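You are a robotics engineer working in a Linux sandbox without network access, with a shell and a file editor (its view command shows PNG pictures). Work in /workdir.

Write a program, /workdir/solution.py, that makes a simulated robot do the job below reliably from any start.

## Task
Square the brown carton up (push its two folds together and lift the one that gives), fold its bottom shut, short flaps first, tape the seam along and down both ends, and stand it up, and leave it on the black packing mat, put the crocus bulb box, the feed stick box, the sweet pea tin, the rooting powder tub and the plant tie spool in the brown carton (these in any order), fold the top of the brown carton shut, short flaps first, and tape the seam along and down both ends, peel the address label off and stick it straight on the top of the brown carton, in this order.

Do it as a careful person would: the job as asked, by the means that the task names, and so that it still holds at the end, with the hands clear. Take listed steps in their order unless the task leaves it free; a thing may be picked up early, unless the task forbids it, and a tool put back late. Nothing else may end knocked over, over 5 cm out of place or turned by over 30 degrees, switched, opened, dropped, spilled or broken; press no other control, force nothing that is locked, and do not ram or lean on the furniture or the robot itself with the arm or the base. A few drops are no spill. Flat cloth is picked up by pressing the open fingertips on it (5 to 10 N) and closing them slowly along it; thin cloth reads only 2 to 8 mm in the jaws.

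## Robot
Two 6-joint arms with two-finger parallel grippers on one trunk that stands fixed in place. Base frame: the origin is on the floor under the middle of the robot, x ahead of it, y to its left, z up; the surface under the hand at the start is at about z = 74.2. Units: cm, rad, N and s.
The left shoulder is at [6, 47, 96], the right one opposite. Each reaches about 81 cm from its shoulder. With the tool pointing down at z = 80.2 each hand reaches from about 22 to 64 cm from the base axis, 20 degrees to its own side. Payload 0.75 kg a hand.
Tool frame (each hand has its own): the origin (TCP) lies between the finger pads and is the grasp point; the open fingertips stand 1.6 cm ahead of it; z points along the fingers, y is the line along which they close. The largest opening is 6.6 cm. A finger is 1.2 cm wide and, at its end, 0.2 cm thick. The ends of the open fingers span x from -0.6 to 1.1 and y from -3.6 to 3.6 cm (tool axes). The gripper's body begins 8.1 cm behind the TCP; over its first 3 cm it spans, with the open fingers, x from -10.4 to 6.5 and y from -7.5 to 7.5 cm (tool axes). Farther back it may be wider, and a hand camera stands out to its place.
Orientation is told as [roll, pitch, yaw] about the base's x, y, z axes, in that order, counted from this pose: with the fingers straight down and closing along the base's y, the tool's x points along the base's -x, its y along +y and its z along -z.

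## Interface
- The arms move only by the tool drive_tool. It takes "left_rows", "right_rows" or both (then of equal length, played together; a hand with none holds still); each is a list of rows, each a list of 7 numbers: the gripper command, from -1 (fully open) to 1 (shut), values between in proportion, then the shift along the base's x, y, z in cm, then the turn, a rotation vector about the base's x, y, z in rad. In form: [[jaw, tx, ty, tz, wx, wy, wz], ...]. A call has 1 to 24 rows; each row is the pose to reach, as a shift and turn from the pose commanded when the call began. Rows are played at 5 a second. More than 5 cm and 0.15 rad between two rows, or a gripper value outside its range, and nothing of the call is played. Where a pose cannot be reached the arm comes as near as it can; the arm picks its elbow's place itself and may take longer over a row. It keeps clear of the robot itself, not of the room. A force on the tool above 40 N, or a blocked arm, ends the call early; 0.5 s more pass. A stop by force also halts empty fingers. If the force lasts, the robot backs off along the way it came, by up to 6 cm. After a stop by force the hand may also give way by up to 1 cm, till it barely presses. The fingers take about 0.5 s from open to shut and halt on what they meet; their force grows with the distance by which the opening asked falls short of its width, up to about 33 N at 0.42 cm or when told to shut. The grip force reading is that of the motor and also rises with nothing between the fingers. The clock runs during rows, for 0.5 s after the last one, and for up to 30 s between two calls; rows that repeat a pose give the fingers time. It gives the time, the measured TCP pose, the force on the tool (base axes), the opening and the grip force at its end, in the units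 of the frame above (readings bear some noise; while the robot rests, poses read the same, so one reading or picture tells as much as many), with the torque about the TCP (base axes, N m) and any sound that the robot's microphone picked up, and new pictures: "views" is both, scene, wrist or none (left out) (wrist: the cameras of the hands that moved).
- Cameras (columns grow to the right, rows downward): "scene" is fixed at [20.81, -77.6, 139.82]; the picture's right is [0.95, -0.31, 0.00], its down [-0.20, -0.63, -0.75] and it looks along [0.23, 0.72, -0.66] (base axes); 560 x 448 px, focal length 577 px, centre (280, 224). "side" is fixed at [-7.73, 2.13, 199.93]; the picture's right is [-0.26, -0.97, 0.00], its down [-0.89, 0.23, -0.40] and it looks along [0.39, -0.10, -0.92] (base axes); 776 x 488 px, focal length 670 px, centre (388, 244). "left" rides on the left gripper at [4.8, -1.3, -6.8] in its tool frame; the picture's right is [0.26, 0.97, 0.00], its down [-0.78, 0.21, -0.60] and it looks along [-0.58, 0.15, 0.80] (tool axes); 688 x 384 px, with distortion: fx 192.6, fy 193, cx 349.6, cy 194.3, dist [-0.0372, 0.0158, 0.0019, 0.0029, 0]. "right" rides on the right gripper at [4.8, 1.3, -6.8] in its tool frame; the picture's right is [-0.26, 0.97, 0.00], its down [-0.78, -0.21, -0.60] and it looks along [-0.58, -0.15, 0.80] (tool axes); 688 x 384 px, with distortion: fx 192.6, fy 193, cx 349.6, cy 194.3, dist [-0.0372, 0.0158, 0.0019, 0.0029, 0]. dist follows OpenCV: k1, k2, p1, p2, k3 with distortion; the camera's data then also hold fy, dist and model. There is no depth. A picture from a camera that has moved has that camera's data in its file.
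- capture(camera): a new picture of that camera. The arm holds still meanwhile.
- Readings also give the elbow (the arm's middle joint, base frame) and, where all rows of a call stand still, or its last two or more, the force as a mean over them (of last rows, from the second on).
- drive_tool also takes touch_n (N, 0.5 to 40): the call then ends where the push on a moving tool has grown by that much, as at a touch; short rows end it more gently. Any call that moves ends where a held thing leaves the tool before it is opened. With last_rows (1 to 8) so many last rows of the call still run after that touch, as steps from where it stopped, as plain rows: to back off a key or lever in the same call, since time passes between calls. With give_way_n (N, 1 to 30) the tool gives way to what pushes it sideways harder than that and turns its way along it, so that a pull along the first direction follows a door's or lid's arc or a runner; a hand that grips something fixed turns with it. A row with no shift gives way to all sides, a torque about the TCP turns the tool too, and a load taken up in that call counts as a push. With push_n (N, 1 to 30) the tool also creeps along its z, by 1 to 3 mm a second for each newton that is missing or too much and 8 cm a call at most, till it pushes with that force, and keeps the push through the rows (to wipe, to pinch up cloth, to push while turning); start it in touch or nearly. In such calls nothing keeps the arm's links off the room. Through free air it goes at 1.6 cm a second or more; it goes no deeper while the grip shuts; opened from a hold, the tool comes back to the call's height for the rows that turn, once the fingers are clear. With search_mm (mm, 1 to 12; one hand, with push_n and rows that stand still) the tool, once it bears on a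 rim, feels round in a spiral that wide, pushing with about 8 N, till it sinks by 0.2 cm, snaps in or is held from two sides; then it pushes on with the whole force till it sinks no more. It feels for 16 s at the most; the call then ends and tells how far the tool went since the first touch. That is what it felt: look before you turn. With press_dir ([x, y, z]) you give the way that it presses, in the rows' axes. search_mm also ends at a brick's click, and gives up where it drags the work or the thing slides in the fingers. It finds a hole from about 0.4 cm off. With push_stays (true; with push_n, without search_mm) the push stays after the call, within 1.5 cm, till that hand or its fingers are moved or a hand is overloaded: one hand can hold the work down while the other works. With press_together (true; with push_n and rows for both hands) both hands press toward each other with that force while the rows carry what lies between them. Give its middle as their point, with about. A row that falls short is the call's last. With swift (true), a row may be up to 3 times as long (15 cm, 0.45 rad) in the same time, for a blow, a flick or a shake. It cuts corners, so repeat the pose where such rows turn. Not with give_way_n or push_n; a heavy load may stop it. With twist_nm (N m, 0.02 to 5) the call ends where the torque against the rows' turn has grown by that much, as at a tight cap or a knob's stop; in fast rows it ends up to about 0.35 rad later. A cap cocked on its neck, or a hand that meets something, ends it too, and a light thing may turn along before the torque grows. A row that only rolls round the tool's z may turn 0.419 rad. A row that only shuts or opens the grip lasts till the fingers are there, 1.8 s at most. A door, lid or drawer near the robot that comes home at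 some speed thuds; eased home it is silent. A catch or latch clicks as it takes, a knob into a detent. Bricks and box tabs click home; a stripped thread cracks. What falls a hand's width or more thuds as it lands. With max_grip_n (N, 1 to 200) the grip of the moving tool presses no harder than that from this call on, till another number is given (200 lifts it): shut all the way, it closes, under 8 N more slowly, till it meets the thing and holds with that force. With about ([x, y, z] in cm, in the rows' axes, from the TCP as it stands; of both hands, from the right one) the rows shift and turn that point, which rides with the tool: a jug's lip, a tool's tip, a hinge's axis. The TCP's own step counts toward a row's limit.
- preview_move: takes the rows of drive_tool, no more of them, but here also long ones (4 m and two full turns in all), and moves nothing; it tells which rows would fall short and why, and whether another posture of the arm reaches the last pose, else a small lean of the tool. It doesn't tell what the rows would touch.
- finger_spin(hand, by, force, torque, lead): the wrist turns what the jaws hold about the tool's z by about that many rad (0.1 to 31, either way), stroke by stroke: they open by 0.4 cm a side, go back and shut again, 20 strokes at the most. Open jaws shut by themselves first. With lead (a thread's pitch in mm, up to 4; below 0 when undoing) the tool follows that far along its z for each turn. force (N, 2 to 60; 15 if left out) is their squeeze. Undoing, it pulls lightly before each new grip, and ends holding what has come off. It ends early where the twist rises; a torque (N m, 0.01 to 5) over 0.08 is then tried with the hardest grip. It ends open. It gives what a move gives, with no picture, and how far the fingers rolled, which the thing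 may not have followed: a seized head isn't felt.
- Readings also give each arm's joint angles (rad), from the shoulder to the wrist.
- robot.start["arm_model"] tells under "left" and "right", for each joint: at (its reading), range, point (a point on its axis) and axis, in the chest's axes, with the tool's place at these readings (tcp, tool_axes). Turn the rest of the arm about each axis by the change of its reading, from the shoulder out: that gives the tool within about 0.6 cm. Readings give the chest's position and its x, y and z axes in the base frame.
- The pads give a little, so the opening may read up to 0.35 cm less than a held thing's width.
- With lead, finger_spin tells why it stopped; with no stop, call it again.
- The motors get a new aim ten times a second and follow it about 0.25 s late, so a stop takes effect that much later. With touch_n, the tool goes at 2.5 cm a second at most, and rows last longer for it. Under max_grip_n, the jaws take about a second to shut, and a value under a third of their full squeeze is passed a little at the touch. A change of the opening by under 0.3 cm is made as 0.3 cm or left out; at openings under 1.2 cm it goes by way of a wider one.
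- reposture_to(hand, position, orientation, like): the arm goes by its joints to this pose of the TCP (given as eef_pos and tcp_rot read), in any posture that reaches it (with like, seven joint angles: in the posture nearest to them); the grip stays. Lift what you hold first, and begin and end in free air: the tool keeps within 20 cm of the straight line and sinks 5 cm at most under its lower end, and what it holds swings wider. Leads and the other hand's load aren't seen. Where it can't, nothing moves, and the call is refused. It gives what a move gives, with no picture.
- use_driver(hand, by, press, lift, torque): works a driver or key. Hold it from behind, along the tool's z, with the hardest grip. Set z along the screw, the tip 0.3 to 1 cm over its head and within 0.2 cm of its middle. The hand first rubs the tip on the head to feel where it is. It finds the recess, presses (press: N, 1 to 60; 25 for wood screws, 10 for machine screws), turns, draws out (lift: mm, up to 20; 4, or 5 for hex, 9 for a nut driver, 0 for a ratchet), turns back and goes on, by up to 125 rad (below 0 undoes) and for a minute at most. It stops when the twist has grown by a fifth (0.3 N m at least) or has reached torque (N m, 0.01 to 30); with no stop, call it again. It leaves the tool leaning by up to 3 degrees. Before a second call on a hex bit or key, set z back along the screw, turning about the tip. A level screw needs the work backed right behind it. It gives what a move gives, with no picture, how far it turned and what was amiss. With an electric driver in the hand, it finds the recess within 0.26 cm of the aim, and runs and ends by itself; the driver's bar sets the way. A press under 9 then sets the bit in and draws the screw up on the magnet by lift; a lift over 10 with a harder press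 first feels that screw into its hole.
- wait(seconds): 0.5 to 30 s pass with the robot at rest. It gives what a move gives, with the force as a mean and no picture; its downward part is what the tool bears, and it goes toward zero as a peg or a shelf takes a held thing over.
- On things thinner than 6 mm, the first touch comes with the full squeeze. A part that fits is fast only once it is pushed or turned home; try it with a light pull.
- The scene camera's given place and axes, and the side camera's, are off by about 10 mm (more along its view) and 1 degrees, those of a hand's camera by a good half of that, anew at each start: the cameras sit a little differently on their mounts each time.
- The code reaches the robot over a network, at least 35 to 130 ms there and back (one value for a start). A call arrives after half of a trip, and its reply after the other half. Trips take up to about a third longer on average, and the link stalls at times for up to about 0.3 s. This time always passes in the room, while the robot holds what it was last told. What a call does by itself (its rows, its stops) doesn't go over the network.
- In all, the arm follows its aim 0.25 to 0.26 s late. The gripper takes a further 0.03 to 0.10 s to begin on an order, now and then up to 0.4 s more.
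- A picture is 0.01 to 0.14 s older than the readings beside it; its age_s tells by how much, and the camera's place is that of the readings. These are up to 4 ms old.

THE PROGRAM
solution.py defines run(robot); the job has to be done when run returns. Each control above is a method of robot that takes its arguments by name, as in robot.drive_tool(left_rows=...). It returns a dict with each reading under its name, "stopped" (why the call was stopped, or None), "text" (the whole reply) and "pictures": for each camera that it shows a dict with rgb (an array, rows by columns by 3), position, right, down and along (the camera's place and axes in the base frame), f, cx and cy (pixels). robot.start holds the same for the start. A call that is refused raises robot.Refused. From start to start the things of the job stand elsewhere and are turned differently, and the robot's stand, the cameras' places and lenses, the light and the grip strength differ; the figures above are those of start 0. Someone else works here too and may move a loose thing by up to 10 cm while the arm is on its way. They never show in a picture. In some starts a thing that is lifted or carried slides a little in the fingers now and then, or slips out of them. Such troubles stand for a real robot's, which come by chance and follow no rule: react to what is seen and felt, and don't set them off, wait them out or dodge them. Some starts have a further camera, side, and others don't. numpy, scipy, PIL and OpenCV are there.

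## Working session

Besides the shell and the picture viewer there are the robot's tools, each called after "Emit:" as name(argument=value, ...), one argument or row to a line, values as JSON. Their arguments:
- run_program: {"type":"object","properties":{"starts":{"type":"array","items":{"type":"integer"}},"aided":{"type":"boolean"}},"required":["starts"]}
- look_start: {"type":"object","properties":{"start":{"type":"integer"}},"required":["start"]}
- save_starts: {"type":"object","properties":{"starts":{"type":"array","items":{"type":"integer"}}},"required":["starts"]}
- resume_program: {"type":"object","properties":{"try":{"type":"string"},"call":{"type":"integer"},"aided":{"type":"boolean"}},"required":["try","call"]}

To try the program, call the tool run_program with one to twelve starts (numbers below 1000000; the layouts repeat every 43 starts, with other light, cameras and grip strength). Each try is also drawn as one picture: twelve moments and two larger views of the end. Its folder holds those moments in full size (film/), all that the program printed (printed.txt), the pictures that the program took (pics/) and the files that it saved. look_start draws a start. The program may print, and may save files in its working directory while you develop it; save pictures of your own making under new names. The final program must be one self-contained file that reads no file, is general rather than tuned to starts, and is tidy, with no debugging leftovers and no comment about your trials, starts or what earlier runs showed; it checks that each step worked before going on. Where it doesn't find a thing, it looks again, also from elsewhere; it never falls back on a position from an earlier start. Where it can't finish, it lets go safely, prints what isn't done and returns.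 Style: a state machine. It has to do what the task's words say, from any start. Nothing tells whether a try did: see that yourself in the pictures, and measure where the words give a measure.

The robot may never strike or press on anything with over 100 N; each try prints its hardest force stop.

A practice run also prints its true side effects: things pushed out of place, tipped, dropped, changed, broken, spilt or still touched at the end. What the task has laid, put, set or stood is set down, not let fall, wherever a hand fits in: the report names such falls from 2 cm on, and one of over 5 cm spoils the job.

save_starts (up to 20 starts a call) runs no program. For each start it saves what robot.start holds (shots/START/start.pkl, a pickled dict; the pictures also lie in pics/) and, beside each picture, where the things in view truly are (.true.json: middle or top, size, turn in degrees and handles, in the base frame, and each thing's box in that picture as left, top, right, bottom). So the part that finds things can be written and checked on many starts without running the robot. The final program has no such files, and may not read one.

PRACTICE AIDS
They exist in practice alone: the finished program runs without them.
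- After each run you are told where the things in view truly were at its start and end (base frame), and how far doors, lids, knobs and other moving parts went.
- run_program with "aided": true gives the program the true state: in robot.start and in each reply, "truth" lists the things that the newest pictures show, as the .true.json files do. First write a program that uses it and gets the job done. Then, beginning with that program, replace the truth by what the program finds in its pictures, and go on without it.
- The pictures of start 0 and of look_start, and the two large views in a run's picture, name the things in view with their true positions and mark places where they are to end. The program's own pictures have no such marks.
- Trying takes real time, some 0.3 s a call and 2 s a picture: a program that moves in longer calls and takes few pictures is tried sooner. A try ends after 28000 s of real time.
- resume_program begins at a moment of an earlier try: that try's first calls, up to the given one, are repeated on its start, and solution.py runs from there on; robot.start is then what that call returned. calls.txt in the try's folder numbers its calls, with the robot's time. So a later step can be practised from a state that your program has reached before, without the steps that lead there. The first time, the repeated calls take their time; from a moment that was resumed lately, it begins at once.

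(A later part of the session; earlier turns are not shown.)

```bash
cd /workdir; wc -l src/*.py; sed -n 1,330p src/70_job.py
```

```text
   169 src/10_geometry.py
   277 src/20_arms.py
   157 src/30_routes.py
   228 src/40_cameras.py
   169 src/50_vision.py
   199 src/60_things.py
   950 src/70_job.py
  2149 total
# ---------------------------------------------------------------------------- the job

SURVEY = [(34, 16, 100, 0, 0, 0), (25, 11, 106, -15, -20, 55), (24, 15, 94, -35, 15, 55), (33, 38, 98, -35, 25, 50),
          (30, 30, 104, 0, -15, 0), (32, 35, 108, 20, -25, -60), (34, 17, 93, 35, 20, -55), (28, 42, 102, 0, 0, -25)]
PITCHES = (0, -10, -20, 10, -30, 20, -40, -50)         # of a hand that takes a thing; below 0 toward its camera
ROLLS = (0, 10, -10, 18, -18)           # of that hand; a low box yields to it
TRIES = 6
FOLD_HOLDS = (19, 0.9), (23, 1.1), (19, 0.7)           # left hand's lean, right one's height: the folds give only if pushed between the layers
HOVER, NEAR, FLOOR_Z = 5.0, 18.0, 75.0
SPLAYED = -40.0                         # how the long top flaps rest while the carton is packed
SLOTS = {'feed stick box': (3.4, 0.2, 16), 'crocus bulb box': (-3.0, 0.55, -12), 'sweet pea tin': (3.7, 2.75, 10),
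         'rooting powder tub': (-2.8, 4.2, -5), 'plant tie spool': (3.2, 4.8, 5)}     # across, above the floor, hand's roll
CLOSING_YAW = -45.0                     # of the seam, for which both hands reach all flaps
ROLLER, GUN_MIDDLE = vec(18.6, 3.36, -0.8), vec(8.6, -0.6, -0.8)       # of the gun in the hand, in tool axes
GUN_ROLL = 0
LABEL_BALLS = np.array([[0, -1, 5, 4], [0, -3, 8, 4]])
GUN_BALLS = np.array([[*ROLLER, 3.2], [15, 1, -.9, 3.5], [-4.9, 0, -.9, 2.5], [-9, 0, -.9, 2]]
                     + [[*vec(8.1, -2.3, -.9) + 3.2 * azimuth(angle), 3.3] for angle in range(0, 360, 60)])


def gun_tool(yaw, tilt):
    """Tool axes that stand the gun on its roller over a seam at that yaw, the handle tilted to lead the way."""
    return frame(azimuth(yaw + 90), azimuth(yaw) * sin(tilt) - Z * cos(tilt)) @ about(X, GUN_ROLL)


def label_tool(yaw, dip=22.0):
    """Tool axes with the fingers one above the other, pointing along that yaw and a little down."""
    return leaning(-azimuth(yaw), 90 - dip, azimuth(yaw + 90))


def astride(thing, place, turn, pitch, roll=0.0):
    """A goal for the fingers on both sides of a thing that stands at place (x, y, yaw, z)."""
    x, y, yaw, z = place
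    tool = about(Z, yaw + turn) @ about(X, roll) @ about(Y, pitch) @ DOWN
    return Goal(vec(x, y, z + max(0.8, thing.size[2] - 2, 0.3 + FULL_WIDTH / 2 * abs(sin(roll)))), tool)


def survey_goal(arm, x, y, z, roll, pitch, yaw):
    """A pose of the left hand, or its mirror image for the right one."""
    s = -SIGN[arm.side]
    return Goal(vec(x, s * (y + 3) - 3, z), about(Z, s * yaw) @ about(X, s * roll) @ about(Y, pitch) @ DOWN, point=ZERO)


def furniture(mat):
    """What stands fixed round a mat that has its middle there."""
    return dict(table=Solid((60, 0, TABLE_Z - 10), (200, 300, 20.2)), stand=STAND, pole=Solid((-8, 0, 120), (10, 10, 90)),
                planter=Solids(Solid(mat + vec(18.5, 48, 25 + up + 25), (width, width, 50), round=True)
                               for up, width in ((0, 19), (5, 21.5), (10, 24))),
                leaflet=Solid(mat + vec(36.5, 19, 10.5), (10, 43, 31), about(Y, 30)))


class Job:
    """The state machine. Each state is a method that returns the name of the next one."""

    def __init__(self, link):
        self.robot = Robot(link)
        self.eyes = Eyes(self.robot)
        self.left, self.right = self.robot.arms
        self.mat, self.gun, self.label, self.carton = packing_mat(), TapeGun(), address_label(), flat_carton()
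        self.goods = goods()            # those that are still to be packed
        self.in_hand = None             # (arm, thing, the goal at which it was taken)
        self.attempt = 0

    # ------------------------------------------------------------------------ looking

    def note(self, thing):
        self.robot.room[thing.name] = thing.solid()

    def viewpoint(self, arm, target, turn=0.0, distance=35.0):
        """A goal from which the hand's camera sees the target from that arm's side."""
        sight = -unit(azimuth(-SIGN[arm.side] * (105 + turn)) + Z)
        return Goal(target - distance * sight, frame(sight, -X) @ about(Y, 15), point=self.eyes.mounts[arm.side][0])

    def look_at(self, target, turn=0.0, arms=None):
        """Take pictures with all cameras, those of the hands from the first viewpoint that is free."""
        robot, goals = self.robot, {}
        for arm, more in product(arms or robot.arms, (0, 25, 50, -25, 70)):
            goal = self.viewpoint(arm, target, turn + more)
            if arm not in goals and robot.clearance(arm, goal) > 1:
                goals[arm] = goal
        check(goals, 'there is no place to look from')
        robot.travel(goals)
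        return self.eyes.look(*self.eyes.mounts)

    def search(self, thing, views):
        """Look for a thing all over the bench."""
        x, y = self.mat.pose[:2]
        taken = [self.robot.room[name] for name in ('carton', 'tape gun', 'feeder') if name != thing.name]
        return thing.find(views, (22, x + 24, y - 42, y + 60), taken)

    def see(self, thing, views):
        """Look for a thing where it was, then round there, then anywhere."""
        seen = thing.track(views) or thing.track(views, spread=3) or self.search(thing, views)
        self.note(thing)
        return seen

    def locate(self, thing, arms=None):
        """Look at a thing, again and from elsewhere till it is seen."""
        for turn in (0, 25, -20, 10):
            before = thing.centre
            views = self.look_at(at_height(before, max(82, thing.base + thing.size[2] - 4)), turn, arms)
            if self.see(thing, views) and norm(thing.centre - before) < 5:
                return
        raise Failed('the %s is not to be seen' % thing.name)

    def park(self, *arms):
        self.robot.travel({arm: survey_goal(arm, *SURVEY[-1]) for arm in arms})

    # ------------------------------------------------------------------------ states

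    def survey(self):
        """Look round, work out the true geometry of arms and cameras, and find all things."""
        robot, views = self.robot, []
        robot.room = dict(bench=Solid((60, 0, TABLE_Z), (200, 300, 20)), hanging=Solid((60, 36, 124), (30, 46, 52)),
                          back=Solid((80, 0, 85), (46, 90, 40)), pole=Solid((-8, 0, 120), (10, 10, 90)))
        for arm in robot.arms:
            robot.reposture(arm, arm.p + Z, DOWN, 1)
        for pose in SURVEY:
            robot.travel({arm: survey_goal(arm, *pose) for arm in robot.arms})
            views += self.eyes.look(*SIGN)
        views += self.eyes.look(*(name for name in self.eyes.mounts if name not in SIGN))
        if min(map(self.eyes.calibrate(views).get, SIGN)) < 200:
            raise Failed('the cameras do not agree')
        views = views[:4] + views[8:10] + views[12:14] + views[16:]
        if not (self.carton.find(views, (22, 62, -45, 20))
                and self.mat.track(views, (*self.carton.pose[:2], 0), 5, rounds=20)):
            raise Failed('the carton is not to be seen on its mat')
        x, y = self.mat.pose[:2]
        if not (self.gun.find(views, (22, 72, y - 42, y - 10)) and self.label.find(views, (x + 12, x + 34, y - 26, y - 4))):
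            raise Failed('the tape gun or the label is not to be seen')
        robot.room = furniture(vec(x, y, TABLE_Z))
        robot.room['feeder'] = Solids(Solid(self.label.centre + back * self.label.axes[:, 0], (11.8, width, 8), self.label.axes)
                                      for back, width in ((0, 8), (3.8, 13)))
        self.note(self.carton)
        self.note(self.gun)
        for thing in self.goods:
            if not self.search(thing, views):
                raise Failed('the %s is not to be seen' % thing.name)
            self.note(thing)
        ahead = max(37.5, x - 3.5)
        self.spot = vec(ahead, max(np.clip(-10, y - 8, y + 8), ahead - 51.5), 0)        # on the mat, in reach of both hands
        self.stage = vec(max(27.5, x - 11.5), self.spot[1] + 23, TABLE_Z)
        return 'make_room'

    def at_fold(self, arm, pose, height=0.0, out=0.0, lean=14.0, along=0.0):
        """A goal for the edges of the left fingertips, or the right hand's outer pad, at a fold of the flat carton."""
        side = azimuth(pose[2] - 90 * SIGN[arm.side])
        place = vec(*pose[:2], MAT_Z + height) + (18.55 + out) * side
        if arm is self.left:
            return Goal(place, leaning(side, lean, -side), 5.3, TIP + 0.6 * X)
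        return Goal(place + along * azimuth(pose[2]), leaning(side, 14, -azimuth(pose[2])), FULL_WIDTH, TIP - 3.3 * Y)

    def square_up(self):
        """Push the two folds of the flat carton together and lift the right one, which gives."""
        self.centre_flat_carton()
        check(any(self.press_folds(*hold) for hold in FOLD_HOLDS), 'the fold did not give')
        self.bend_over()
        return 'stand_on_top'

    def centre_flat_carton(self):
        """Take the flat carton between its folds and slide it to the middle of the mat."""
        robot, left, right = self.robot, self.left, self.right
        self.locate(self.carton)
        start, (x, y, _) = self.carton.pose, self.mat.pose

        def room(pose, outs, *posture):
            return min(sum(min(robot.clearance(arm, self.at_fold(arm, pose, -0.5, out, *posture), ['table', 'carton']), 0.5)
                           for arm in robot.arms) for out in outs)

        lean, along = max(product(range(-1, 30, 3), (0, -2.4, 2.4)),
                          key=lambda posture: room(start, (0, 1.2), *posture) - abs(posture[0] - 8) / 100)
        end = max((vec(max(39, x - 2.5) + dx, y + dy, 0) for dx in (0, 2, -2) for dy in (0, -1, 1, -2, 2)),
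                  key=lambda pose: room(pose, (0, 2), 19, along))

        def beside(arm, height, out=0.0, force=0.0, share=0.0):
            pose = start + (end - start) * share
            place, tool = self.at_fold(arm, pose, height, out, lean + (19 - lean) * share, along)[:2]
            return place, tool, force * azimuth(pose[2] + 90 * SIGN[arm.side])

        robot.travel({arm: self.at_fold(arm, start, 3.5, 0.9, lean, along) for arm in robot.arms})
        for height in (1.4, 0.7):
            robot.move_both(lambda arm: [beside(arm, height, 0.9)], step=1.2)
        robot.feel(robot.arms, -Z, 2.4)
        heights = {left: left.at[2] - MAT_Z + 0.05, right: right.at[2] - MAT_Z + 0.55}
        robot.move_both(lambda arm: [beside(arm, heights[arm] + 0.6, 0.9), beside(arm, heights[arm], 0.5)])
        robot.settle(*robot.arms, within=0.1)
        robot.move_both(lambda arm: [beside(arm, heights[arm], 0, force) for force in (0, 4)], touching=True, step=0.4)
        dbg('touch %.2f' % norm(left.at - right.at))
        heights[left] -= 0.3
        robot.move_both(lambda arm: [beside(arm, heights[arm], 0, 4, share) for share in np.linspace(0, 1, 10)], touching=True)
        dbg('flat %.2f' % norm(left.at - right.at))
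        check(norm(left.at - right.at) > 36.6, 'a finger slipped over a fold')
        self.carton.pose = end
        self.note(self.carton)

    def press_folds(self, lean, height):
        """Shove the carton against the resting right fingertip, raise that fold, and press till it gives."""
        robot, left, right = self.robot, self.left, self.right
        robot.move_both(lambda arm: [(None, None, ZERO)], touching=True)
        robot.move(right, (right.wanted - 0.7 * Y,), touching=True)
        robot.feel([right], -Z, 2.4)
        robot.rise(right, height)
        dbg('risen')
        rests = {right: right.at, left: vec(left.wanted[0], right.at[1] + 37.1, left.at[2] - 0.35)}
        robot.move(left, (rests[left], leaning(Y, lean, -Y)), step=0.4, touching=True)
        dbg('shoved')

        def press(force, lift):
            robot.move_both(lambda arm: [(rests[arm] + (vec(0, lift ** 2 / 74, lift) if arm is right else ZERO), None,
                                          SIGN[arm.side] * force * (Y - lift / 37 * Z))], touching=True, step=0.6)
            dbg('f%d %.2f' % (force, norm(left.at - right.at)))
            return norm(left.at - right.at)

        flat = press(4, 0)
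        check(flat > 36.4, 'a finger slipped over a fold')
        for force in range(7, 27, 3):
            given = flat - press(force, 5.3)
            check(given < 1.2 + force / 20, 'a finger slipped over a fold')
            if given > 0.3 + force / 100:
                return True
        press(6, 0)
        return False

    def bend_over(self):
        """Lead the lifted fold on and well past upright, so that the tube springs back to square."""
        robot, left, right = self.robot, self.left, self.right
        first, lean = left.at + 0.2 * Z, np.degrees(np.arccos(-left.goal[1][2, 2]))
        pinned, x = first - Y * np.clip(first[1] + 9, 0, 9), right.wanted[0]

        def pin(angle):
            share = (cos(22) - cos(angle)) / (cos(22) - cos(70))
            return first + (pinned - first + 0.25 * Z) * share, leaning(Y, lean + (25 - lean) * share, -Y)

        def corner(angle, down=0.0):
            return vec(x, pin(min(angle, 70))[0][1] - 22 - 15 * cos(angle), MAT_Z + 0.35 + 15 * sin(angle) - down)

        robot.move_both(lambda arm: [(*pin(angle), -force * Y) if arm is left else (corner(angle), None, force * Y)
                                     for angle, force in zip(range(25, 71, 3), [6, 4, 3] + [1.5] * 13)], touching=True)
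        dbg('70')
        robot.play({left: left.line(*[(pinned + (0.25 + share * 0.4) * Z, leaning(Y, 25 + 13 * share, -Y)) for share in np.linspace(0, 1, 8)]),
                    right: right.line(*[(corner(70 + 22 * share, 0.3 * share), leaning(-Y, 14 - 8 * share, -X), ZERO)
                                        for share in np.linspace(0, 1, 9)[1:]], (corner(92, 1.3),), step=2)})
        dbg('92')
        robot.move(left, (pinned + 2 * Y + 3 * Z, None, ZERO), (pinned + 12 * (Y + Z),))
        robot.move(right, *[(corner(*step),) for step in ((100, 1.3), (110, 1.1), (120, 0.9), (132, 0.8))], step=1, touching=True)
        dbg('132')
        robot.wait(6)
        robot.move(right, *[(corner(*step),) for step in ((120, 0.2), (110, 0), (100, -0.3))],
                   (corner(90, -3) - Y,), (corner(90, -8) - 12 * Y,), step=2)
        tube = Tube(vec(*(pinned - 11.2 * Y)[:2], 0, 90))
        self.note(tube)
        self.locate(tube)
        check(abs(tube.pose[3] - 90) < 15, 'the carton does not stay square')
        self.carton = tube

    def stand_on_top(self):
        """Take the tube by a bottom flap and stand it on its top flaps."""
        robot, right, tube = self.robot, self.right, self.carton
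        along, across = tube.axes.T[:2]
        grip, tool = tube.back_wall - 5.4 * along, frame(along, -across)
        robot.travel({self.left: survey_goal(self.left, *SURVEY[-1]),
                      right: Goal(grip - 10.5 * along + 2.2 * Z, tool, 6, ZERO)})
        robot.move(right, (grip - 4 * along + 2 * Z,), (grip - 2 * along,), (grip,), step=2)
        robot.settle(right)
        robot.set_opening(right, 0, rows=2)
        dbg('gripped')
        self.carton = carton = Carton(UPTURNED_RIM, (*self.spot[:2], CLOSING_YAW, 90 - tube.pose[3], 0, 0, 0, 0))
        end = carton.at(-7.7 * sin(carton.pose[3]), -7.7, 0.35)
        robot.move(right, (grip + 7 * Z,), (at_height(grip, 102) + 2 * Y, about(across, 35) @ tool),
                   (at_height(end, 102), frame(-Z, -carton.e)), (end + 2 * Z,), step=2.5)
        robot.move(right, (end + 0.7 * Z,), step=1)
        robot.move(right, (end - 0.1 * Z,), step=0.5, touching=True)
        dbg('down')
        robot.set_opening(right, 3.3, rows=2)
        robot.shift(right, 11 * Z)
        self.note(carton)
        return 'fold_short_flaps'

    def slide_carton(self, end):
        """Take the carton between both hands and slide it to a pose (x, y, yaw)."""
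        robot, carton = self.robot, self.carton
        start = carton.pose[:3]

        def on_wall(arm, share, force=0.0, out=0.0, up=0.0):
            x, y, yaw = start + (end - start) * [share ** 2, share ** 2, share * (2 - share)]
            along, side = azimuth(yaw), azimuth(yaw - 90 * SIGN[arm.side])
            lean = np.interp(yaw, (CLOSING_YAW, 15), (34, 18))
            return (vec(x, y, carton.rim - 2.5 + up) + (8.4 + out) * side - 4 * along,
                    leaning(unit(side - along), lean, side) if arm is self.left else leaning(side, 26, side), -force * side)

        robot.travel({arm: Goal(*on_wall(arm, 0, 0, 3, 4)[:2], 0 if arm is self.left else FULL_WIDTH) for arm in robot.arms})
        steps = ([(0, 0, 2.5, 1), (0, 0, 0.7), (0, 2)] + [(share, 10) for share in np.linspace(0, 1, 14)]
                 + [(1, 2), (1, 0, 1), (1, 0, 3, 1), (1, 0, 5, 6)])
        robot.move_both(lambda arm: [on_wall(arm, *step) for step in steps], touching=True, step=9)
        carton.pose[:3] = end
        self.note(carton)
        self.locate(carton)
        check(norm((carton.pose[:3] - end) * [0.8, 1, 0.2]) < 3.5, 'the carton did not slide along')

    def straighten(self):
        """Look at the carton, and bring it back in line with its spot if it has been shoved aside or askew."""
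        carton, across = self.carton, azimuth(CLOSING_YAW + 90)
        self.locate(carton)
        in_line = vec(*(carton.at() + across * ((self.spot - carton.at()) @ across))[:2], CLOSING_YAW)
        if norm((carton.pose[:3] - in_line) * [1, 1, 0.33]) > 3.2:
            self.slide_carton(in_line)

    def fold_short_flaps(self):
        carton = self.carton
        self.straighten()
        for which in (0, 1):
            if carton.flaps[which] < 90:
                self.fold_short_flap(which)
                carton.flaps[which] = 45
                self.locate(carton)
                check(carton.flaps_seen[which] > 22, 'a short flap still stands')
                carton.flaps[which] = 90
        return 'seal'

    def fold_short_flap(self, which):
        """Press on the flap's edge with the sloping back of a finger, then pinch it against its wall."""
        robot, right, carton = self.robot, self.right, self.carton
        way, angle = (1, -1)[which], carton.flaps[which]
        out, hinge = way * azimuth(carton.pose[2] - carton.pose[3]), carton.at(11.15 * way)
        upright = frame(-Z, np.cross(out, Z) * way)

        def tool(lean):
            return about(np.cross(out, Z), lean) @ upright

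        def on_edge(angle, force=0.0, up=0.0):
```

```bash
cd /workdir; sed -n 330,660p src/70_job.py
```

```text
        def on_edge(angle, force=0.0, up=0.0):
            edge = hinge + FLAP * (Z * cos(angle) - out * sin(angle))
            return edge + 2.5 * (out * cos(24) - Z * sin(24)) + up * Z, tool(42), -force * (Z + 0.2 * out)

        robot.travel({right: Goal(*on_edge(angle - 5, 0, 3)[:2], FULL_WIDTH, TIP - 3.5 * Y * np.sign(upright[:, 1] @ out))})
        robot.move(right, on_edge(angle, 0, 1))
        robot.move(right, on_edge(angle), on_edge(angle + 2, 3.5),
                   *[on_edge(step, np.interp(step, (20, 40), (7, 4.2))) for step in np.arange(angle + 12, 62, 8)],
                   *[(hinge - 5.4 * out + up * Z, tool(lean), -4.9 * Z) for up, lean in ((1.5, 29), (0.7, 10), (0.1, 0))],
                   (hinge - 4.2 * out - 3 * Z, about(np.cross(Z, upright[:, 0]), 10) @ upright), step=1, touching=True)
        robot.set_opening(right, 1.7)
        dbg('pinched')
        robot.wait(5)
        robot.set_opening(right, 5.5)
        robot.shift(right, 12 * Z)

    def seal(self):
        """Fold the long flaps down, hold them, and tape the seam."""
        carton = self.carton
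        if self.attempt:
            carton.flaps[2:] = 20
            self.straighten()
            carton.flaps[2:] = np.clip(carton.flaps_seen[2:] - 15, SPLAYED, 20)
        self.fold_long_flaps()
        carton.flaps[2] = 70
        self.locate(carton, [self.right])
        check(carton.flaps_seen[2] > 62, 'a long flap has sprung up')
        carton.flaps[2] = 90
        self.note(carton)
        self.take_gun()
        self.tape_seam()
        return 'put_gun_away'

    def put_gun_away(self):
        if self.in_hand:
            self.robot.move(self.left, (None, None, ZERO), (self.left.wanted + 6 * self.carton.n + 5 * Z,))
            self.put_gun_back()
        return 'turn_over' if self.carton.rim == UPTURNED_RIM else 'slide_over'

    def fold_long_flaps(self):
        """Push the flaps down in turn, the other hand steadying the carton; then the left one holds both."""
        robot, left, right, carton = self.robot, self.left, self.right, self.carton
        e, n = carton.e, carton.n
        tools = {left: leaning(0.64 * n - 0.77 * e, 50, -0.77 * n - 0.64 * e) @ about(Z, -20), right: leaning(-n, 24, -n)}
        first = {left: carton.flaps[2], right: carton.flaps[3]}

        def on_flap(arm, angle, force=0.0, up=0.0, back=0.0, lever=5.8):
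            out, late = -SIGN[arm.side] * n, np.clip((angle - 40) / 45, 0, 1)
            along, lever = (3.7, lever - 0.2 * late) if arm is right else (0.5 - 0.8 * late, lever - 0.7 * late)
            place = (carton.at(along, 0, 0.35 + up) + (7.7 + back) * out
                     + lever * (Z * cos(angle) - out * sin(angle)) + 0.5 * (out * cos(angle) + Z * sin(angle)))
            return place, tools[arm], -force * (out * cos(angle - 20 + 20 * late) + Z * sin(angle - 20 + 20 * late))

        def pushing(arm):
            forces = (2, 6, 7, 12) if arm is right else (2, 8, 9, 12)
            return [(angle, np.interp(angle, (first[arm], max(first[arm], 0) + 15, 60, 90), forces))
                    for angle in np.linspace(first[arm], 90, 16)]

        def steadying(force=0.0, back=0.0):
            return on_flap(left, first[left], 0, 0, back, 2)[0] + e, tools[left], -force * n

        robot.travel({arm: Goal(*on_flap(arm, first[arm] - 10, 0, 3, 3)[:2], opening)
                      for arm, opening in ((right, FULL_WIDTH), (left, 0))})
        robot.move_both(lambda arm: [steadying(0, 2) if arm is left else on_flap(right, first[right], 0, 0, 2)])
        robot.move_both(lambda arm: [steadying(force * np.interp(angle, (30, 85), (0.7, 0.15))) if arm is left else
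                                     on_flap(right, angle, force) for angle, force in [(first[right], 0)] + pushing(right)],
                        touching=True)
        dbg('right down')
        carton.pose[:2] += n[:2] * np.clip((left.at - left.wanted) @ n, -2.5, 2.5)
        robot.move(left, steadying(0, 1), on_flap(left, first[left], 0, 0, 1),
                   *[on_flap(left, *step) for step in pushing(left)], touching=True)
        dbg('down')
        robot.move(left, *[on_flap(left, *step) for step in ((88, 8), (86, 4), (80, 0), (70, 0, 0.5), (60, 0, 1, 1), (50, 0, 2, 2))])
        robot.move(left, (carton.at(-5, 2, 7), leaning(-e, 48, -Z)), opening=FULL_WIDTH)
        robot.move(left, (carton.at(-5, 1, 3), None, -2 * Z), (carton.at(-5, 0, 0.55), None, -16 * Z), step=1, touching=True)
        robot.move(right, (None, None, ZERO), (right.wanted + 5 * Z - 3 * n,))
        dbg('held')
        carton.flaps[:] = 90
        self.note(carton)

    def turn_over(self):
        """Take the carton by two opposite corners, roll it over in the air and stand it on its taped bottom."""
        robot, carton = self.robot, self.carton
        self.locate(carton)
        start, end = carton.at(0, 0, -6.7), at_height(self.spot, MAT_Z + 7)
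        top = vec(min(start[0], end[0], 38) - 1, (start[1] + end[1]) / 2, 94.5)
        over = about(carton.e - carton.n, 180) @ carton.axes
        landed = about(Z, CLOSING_YAW - carton.pose[2]) @ over

        def at_corner(arm, middle, axes, pitch, force=10.0, out=0.0):
            e, n, up = axes.T
            corner, inward = SIGN[arm.side] * (HALF_LENGTH * e - HALF_WIDTH * n), SIGN[arm.side] * unit(n - e)
            return (middle + corner + inward * (3.3 - out - 0.6 * abs(sin(pitch))),
                    frame(inward * cos(pitch) - up * sin(pitch), up), -force * unit(corner))

        def hold(steps, **options):
            robot.move_both(lambda arm: [at_corner(arm, *step) for step in steps], touching=True, step=9, **options)

        robot.travel({arm: Goal(*at_corner(arm, start, carton.axes, 30, 0, 6)[:2]) for arm in robot.arms})
        robot.settle(*robot.arms)
        hold([(start, carton.axes, 30, 0, out) for out in (4, 2, 1.2, 0.6, 0.2)]
             + [(start, carton.axes, 30, force) for force in (2, 5, 8, 10, 10)])
        span = norm(self.left.at - self.right.at)
        dbg('held %.2f' % span)
        hold([(start + (top - start) * [t * t, t * t, t], carton.axes, 30 - 20 * t) for t in np.linspace(0, 1, 9)]
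             + [(top, about(carton.e - carton.n, angle) @ carton.axes, 10 * cos(angle)) for angle in range(5, 181, 5)])
        dbg('rolled %.2f' % norm(self.left.at - self.right.at))
        hold([(end + (top - end) * [t * t, t * t, t], between((end, landed), (top, over), t)[1], 28 * t - 38)
              for t in np.linspace(1, 0.04, 13)] + [(end - down * Z, landed, -38) for down in (0, 0.4, 0.8, 0.8)])
        dbg('landed %.2f' % norm(self.left.at - self.right.at))
        hold([(end + up * Z, landed, -38, force, out)
              for force, out, up in ((5, 0, -0.4), (0, 0, 0), (0, 1, 0), (0, 3, 0), (0, 5, 1), (0, 7, 4), (0, 8, 8), (0, 8, 12))])
        self.carton = Carton(UPRIGHT_RIM, (*end[:2], CLOSING_YAW + 90, 0, 0, 0, 0, 0))
        self.note(self.carton)
        return 'open_top'

    def open_top(self):
        """Bend the long top flaps outward, to make way for the hand."""
        robot, carton = self.robot, self.carton
        self.locate(carton)

        def in_flap(arm, angle, force=0.0, up=0.0):
            out = -SIGN[arm.side] * carton.n
            face = out * cos(angle) - Z * sin(angle)
            return (carton.at(0, 0, up) + 7.5 * out + 5.5 * (out * sin(angle) + Z * cos(angle)) - 0.6 * face,
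                    leaning(out, 40, out), force * face)

        robot.travel({arm: Goal(*in_flap(arm, -25, 0, 6)[:2], 0) for arm in robot.arms})
        robot.settle(*robot.arms)
        robot.move_both(lambda arm: [in_flap(arm, -25), in_flap(arm, -10, 1)]
                        + [in_flap(arm, angle, 2) for angle in np.linspace(0, 75, 9)], touching=True, step=1.5)
        dbg('splayed')
        robot.wait(2)
        robot.move_both(lambda arm: [in_flap(arm, 55, 0, 1), in_flap(arm, 20, 0, 3), in_flap(arm, 20, 0, 9)], step=2)
        carton.flaps[2:] = SPLAYED
        self.note(carton)
        self.locate(carton)
        check(carton.flaps_seen[2:].mean() < -15, 'the long top flaps are still in the way')
        return 'swing_round'

    def swing_round(self):
        """Take the carton by an end wall and turn it on the mat to where it is packed and shut."""
        robot, right, carton = self.robot, self.right, self.carton
        start, end = carton.pose[:3], vec(*self.spot[:2], CLOSING_YAW + 180)

        def on_wall(share, up):
            x, y, yaw = start + (end - start) * share
            return vec(x, y, carton.rim + up) - 11.2 * azimuth(yaw), leaning(-azimuth(yaw + 90), 12, azimuth(yaw + 90))

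        robot.travel({self.left: survey_goal(self.left, *SURVEY[-1]), right: Goal(*on_wall(0, 10), 5)})
        robot.move(right, on_wall(0, -0.3))
        robot.settle(right)
        robot.set_opening(right, 0, rows=2)
        dbg('wall')
        check(0.1 < right.width < 0.8, 'the end wall is not in the hand')
        robot.move(right, *[on_wall(share, -0.2) for share in np.linspace(0, 1, 13)], step=2, touching=True)
        robot.set_opening(right, 4.3)
        robot.shift(right, 11 * Z)
        carton.pose = vec(*end[:2], CLOSING_YAW, *carton.pose[[3, 5, 4, 7, 6]])
        self.note(carton)
        self.locate(carton)
        return 'pack'

    # ------------------------------------------------------------------------ the goods

    def grips(self, arm, thing, place, need, pitches=PITCHES, rolls=(0,), skip=()):
        """The ways (turn, pitch, roll) for a hand to come down astride a thing there with room to spare, handiest first."""
        ahead = heading(place[:2] - arm.true.shoulder[:2])
        turns = sorted(range(0, 360, 180 if thing.period else 30), key=lambda turn: abs(wrap(place[2] + turn - ahead)))
        for roll, pitch, turn in product(rolls if thing.period else (0,), pitches, turns):
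            tip, tool = astride(thing, place, turn, pitch, roll)[:2]
            if all(self.robot.clearance(arm, Goal(tip + up * Z, tool), (thing.name, *skip)) > need for up in (0.6, HOVER)):
                yield turn, pitch, roll

    def plan(self, arm, thing, places):
        """A grip on the thing, and the first of the places where it can be set down with that grip; or None."""
        for need in (0.9, 0.4, 0):
            tried = set()
            for grip in self.grips(arm, thing, thing.place, need, rolls=ROLLS):
                for place in () if grip[1] in tried else places:
                    for release in self.grips(arm, thing, place, need, grip[1:2]):
                        return grip, place, release
                tried.add(grip[1])

    def hover_over(self, arm, thing, grip):
        """Bring the hand over a thing, with its camera looking at a slant, and see that the thing is still there."""
        robot, before = self.robot, thing.pose
        tip, tool = astride(thing, thing.place, *grip)[:2]
        goals = [Goal(tip + HOVER * Z + share * max(0, 3 + 0.15 * grip[1]) * np.cross(tool[:, 1], -Z), tool) for share in (1, 0.5, 0)]
        robot.travel({arm: next((goal for goal in goals if robot.clearance(arm, goal) > 0.8), goals[-1])})
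        views = self.eyes.look(arm.side)
        others = [name for name in self.eyes.mounts if name != arm.side]
        if not (thing.track(views) or thing.track(views + self.eyes.look(*others), judge=max)):
            self.look_for(thing)
            raise Failed('the %s is not where it was' % thing.name)
        self.note(thing)
        check(norm((thing.pose - before) * [1, 1, 0.1]) < 2.5, 'the %s has moved' % thing.name)

    def pick_up(self, arm, thing, grip):
        """Look at the thing from just above, take it and lift it."""
        robot = self.robot
        self.hover_over(arm, thing, grip)
        tip, tool = astride(thing, thing.place, *grip)[:2]
        robot.move(arm, (tip + 4 * Z, tool), (tip + 3 * Z,))
        robot.settle(arm)
        robot.move(arm, (tip,), step=1)
        robot.settle(arm, within=0.35, times=1)
        good_dbg('astride %s' % (grip,), arm, thing)
        check(arm.at[2] - tip[2] < 1, 'a finger has landed on the %s' % thing.name)
        if grip[2]:
            robot.move(arm, (tip - 0.03 * abs(grip[2]) * Z,), touching=True)
        robot.set_opening(arm, 0, rows=2)
        self.in_hand = arm, thing, (tip, tool)
        self.check_grip()
        del robot.room[thing.name]
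        ends = np.outer([-1, 0, 1], np.cross(tool[:, 1], Z)) * (thing.size[0] - thing.size[1]) / 2
        arm.carried = np.c_[(thing.centre + ends - tip) @ tool + TIP, np.full(3, thing.size[1] / 2 + 0.2)]
        robot.move(arm, (tip + HOVER * Z,), step=2)
        good_dbg('lifted', arm, thing)

    def check_grip(self):
        arm, thing, _ = self.in_hand
        check(-0.8 < arm.width - thing.size[1] < 0.6, 'the %s is not in the hand' % thing.name)

    def set_down(self, tip, tool, up=HOVER, width=None):
        """Carry the thing in the hand to above its place, lower it, let go and draw back."""
        robot, (arm, thing, _) = self.robot, self.in_hand
        robot.travel({arm: Goal(tip + up * Z, tool, 0)}, speed=0.8)
        if width is None:
            self.check_grip()
        robot.move(arm, (tip + 2.5 * Z,), step=2.5)
        robot.settle(arm)
        robot.move(arm, (tip + 0.1 * Z,), step=0.8, touching=True)
        good_dbg('set', arm, thing)
        if width is None:
            self.check_grip()
            check(arm.at[2] - tip[2] < 2, 'the %s does not go down to its place' % thing.name)
        robot.set_opening(arm, min(FULL_WIDTH, arm.width + 1.2), rows=2)
        self.in_hand = None
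        arm.empty_hand()
        robot.move(arm, (tip + 3 * Z - 1.5 * tool[:, 1] * tool[2, 1],), step=1.5, touching=True)
        robot.move(arm, (tip + up * Z,), opening=FULL_WIDTH)
        good_dbg('left', arm, thing)

    def bring(self, arm, thing, places):
        """Move a thing to the first of the places that will do. False if the arm has no way to."""
        plan = self.plan(arm, thing, places)
        if plan:
            grip, place, release = plan
            self.park(self.robot.other(arm))
            self.pick_up(arm, thing, grip)
            self.set_down(*astride(thing, place, *release)[:2])
            thing.pose, thing.base = place[:3], place[3]
            self.note(thing)
        return bool(plan)

    def look_for(self, thing):
        """Look all over the bench for one of the goods."""
        robot, views = self.robot, []
        for pose in (SURVEY[k] for k in (7, 4, 0, 5, 3, 1)):
            goals = {arm: survey_goal(arm, *pose) for arm in robot.arms}
            robot.travel({arm: goal for arm, goal in goals.items() if robot.clearance(arm, goal) > 2})
            views += self.eyes.look(*(SIGN if views else self.eyes.mounts))
            for thing.base in sorted({thing.base, TABLE_Z}, reverse=True) if len(views) > 5 else ():
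                if self.see(thing, views):
                    return
        raise Failed('the %s is not to be seen' % thing.name)

    def keep_out(self):
        """Where no goods may stand: round the carton's spot, and where goods pass from hand to hand."""
        return [Solid(at_height(self.spot, TABLE_Z), (33, 33, 20), round=True),
                Solid(self.stage, (13, 13, 20), round=True)]

    def is_in_the_way(self, thing):
        robot, zones = self.robot, self.keep_out()[:1 if thing is self.goods[0] else 2]
        if any(thing.solid().distance(at_height(zone.centre, thing.centre[2])) < zone.half[0] for zone in zones):
            return True
        others = [name for name in robot.room if name != thing.name]
        if self.carton.flat and max(robot.clearance(self.left, self.at_fold(self.left, self.carton.pose, 0, 0.9, lean), others)
                                    for lean in (2, 14)) < -0.2:
            return True
        robot.room['open carton'] = Carton(UPRIGHT_RIM, (*self.spot[:2], CLOSING_YAW, 0, 0, 0, SPLAYED, SPLAYED)).solid()
        hemmed_in = not any(self.grips(self.left, thing, thing.place, 0.3, rolls=ROLLS[:3], skip=[other.name for other in self.goods]))
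        del robot.room['open carton']
        return hemmed_in

    def free_places(self, thing, shunned):
        """Places to the left of the mat that are clear of everything and far from the shunned things, the nearest first."""
        x, y = self.mat.pose[:2]
        solids = Solids(self.keep_out() + [other.solid() for other in self.goods if other is not thing]
                        + [Solid(other.centre, (2 * NEAR - 10, 2 * NEAR - 10, 20), round=True) for other in shunned])
        places = [vec(px, py, heading(vec(px, py) - self.left.true.shoulder[:2]), TABLE_Z)
                  for px in np.arange(x - 9, x + 19, 3) for py in np.arange(max(y + 31, 12), 50, 3)]
        places = [place for place in places if solids.distance(at_height(place, TABLE_Z + 1)) > thing.size[0] / 2 + 3.5]
        return sorted(places, key=lambda place: norm(place[:2] - thing.pose[:2]))

    def move_aside(self, thing, shunned=()):
        """Bring a thing to a free place; the right hand passes it on by way of the flat carton."""
        x, y = self.carton.pose[:2]
        return (self.bring(self.left, thing, self.free_places(thing, shunned))
                or self.carton.flat and thing.base == TABLE_Z
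                and self.bring(self.right, thing, [vec(x - 3, min(y + 12, 0), yaw, MAT_Z + 1.1) for yaw in (90, 60)]))

    def clear_round(self, thing):
        """Move aside one of the goods that hem a thing in."""
        gaps = {other: norm(other.centre - thing.centre) for other in self.goods if other is not thing}
        check(any(self.move_aside(other, [thing]) for other in sorted(gaps, key=gaps.get) if gaps[other] < NEAR),
              'no hand gets at the %s' % thing.name)

    def make_room(self):
        """Move aside the goods that will be in the way, or that no hand will get at once the carton stands."""
        in_the_way = sorted(filter(self.is_in_the_way, self.goods), key=lambda thing: (-thing.base, -thing.pose[1]))
        if not in_the_way:
            return 'square_up' if self.carton.flat else 'pack'
        if not any(map(self.move_aside, in_the_way)):
            self.clear_round(in_the_way[0])
        return 'make_room'

    def pack(self):
        """Put the next of the goods into the carton: the left hand brings it near, the right one puts it in."""
        robot, right, carton, thing = self.robot, self.right, self.carton, self.goods[0]
        pitches = (-15, -10, -20, -5, -25)
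        grip = next(self.grips(right, thing, thing.place, 0.3, pitches), None)
        if grip is None:
            places = [vec(*(self.stage[:2] + way), yaw, TABLE_Z) for way in product((0, 2), (0, 2, -2, 4)) for yaw in (65, 50, 80)]
            places = [place for place in places if any(self.grips(right, thing, place, 0.9, pitches))]
            if not self.bring(self.left, thing, places):
                self.clear_round(thing)
            return 'pack'
        self.straighten()
        self.park(self.left)
```

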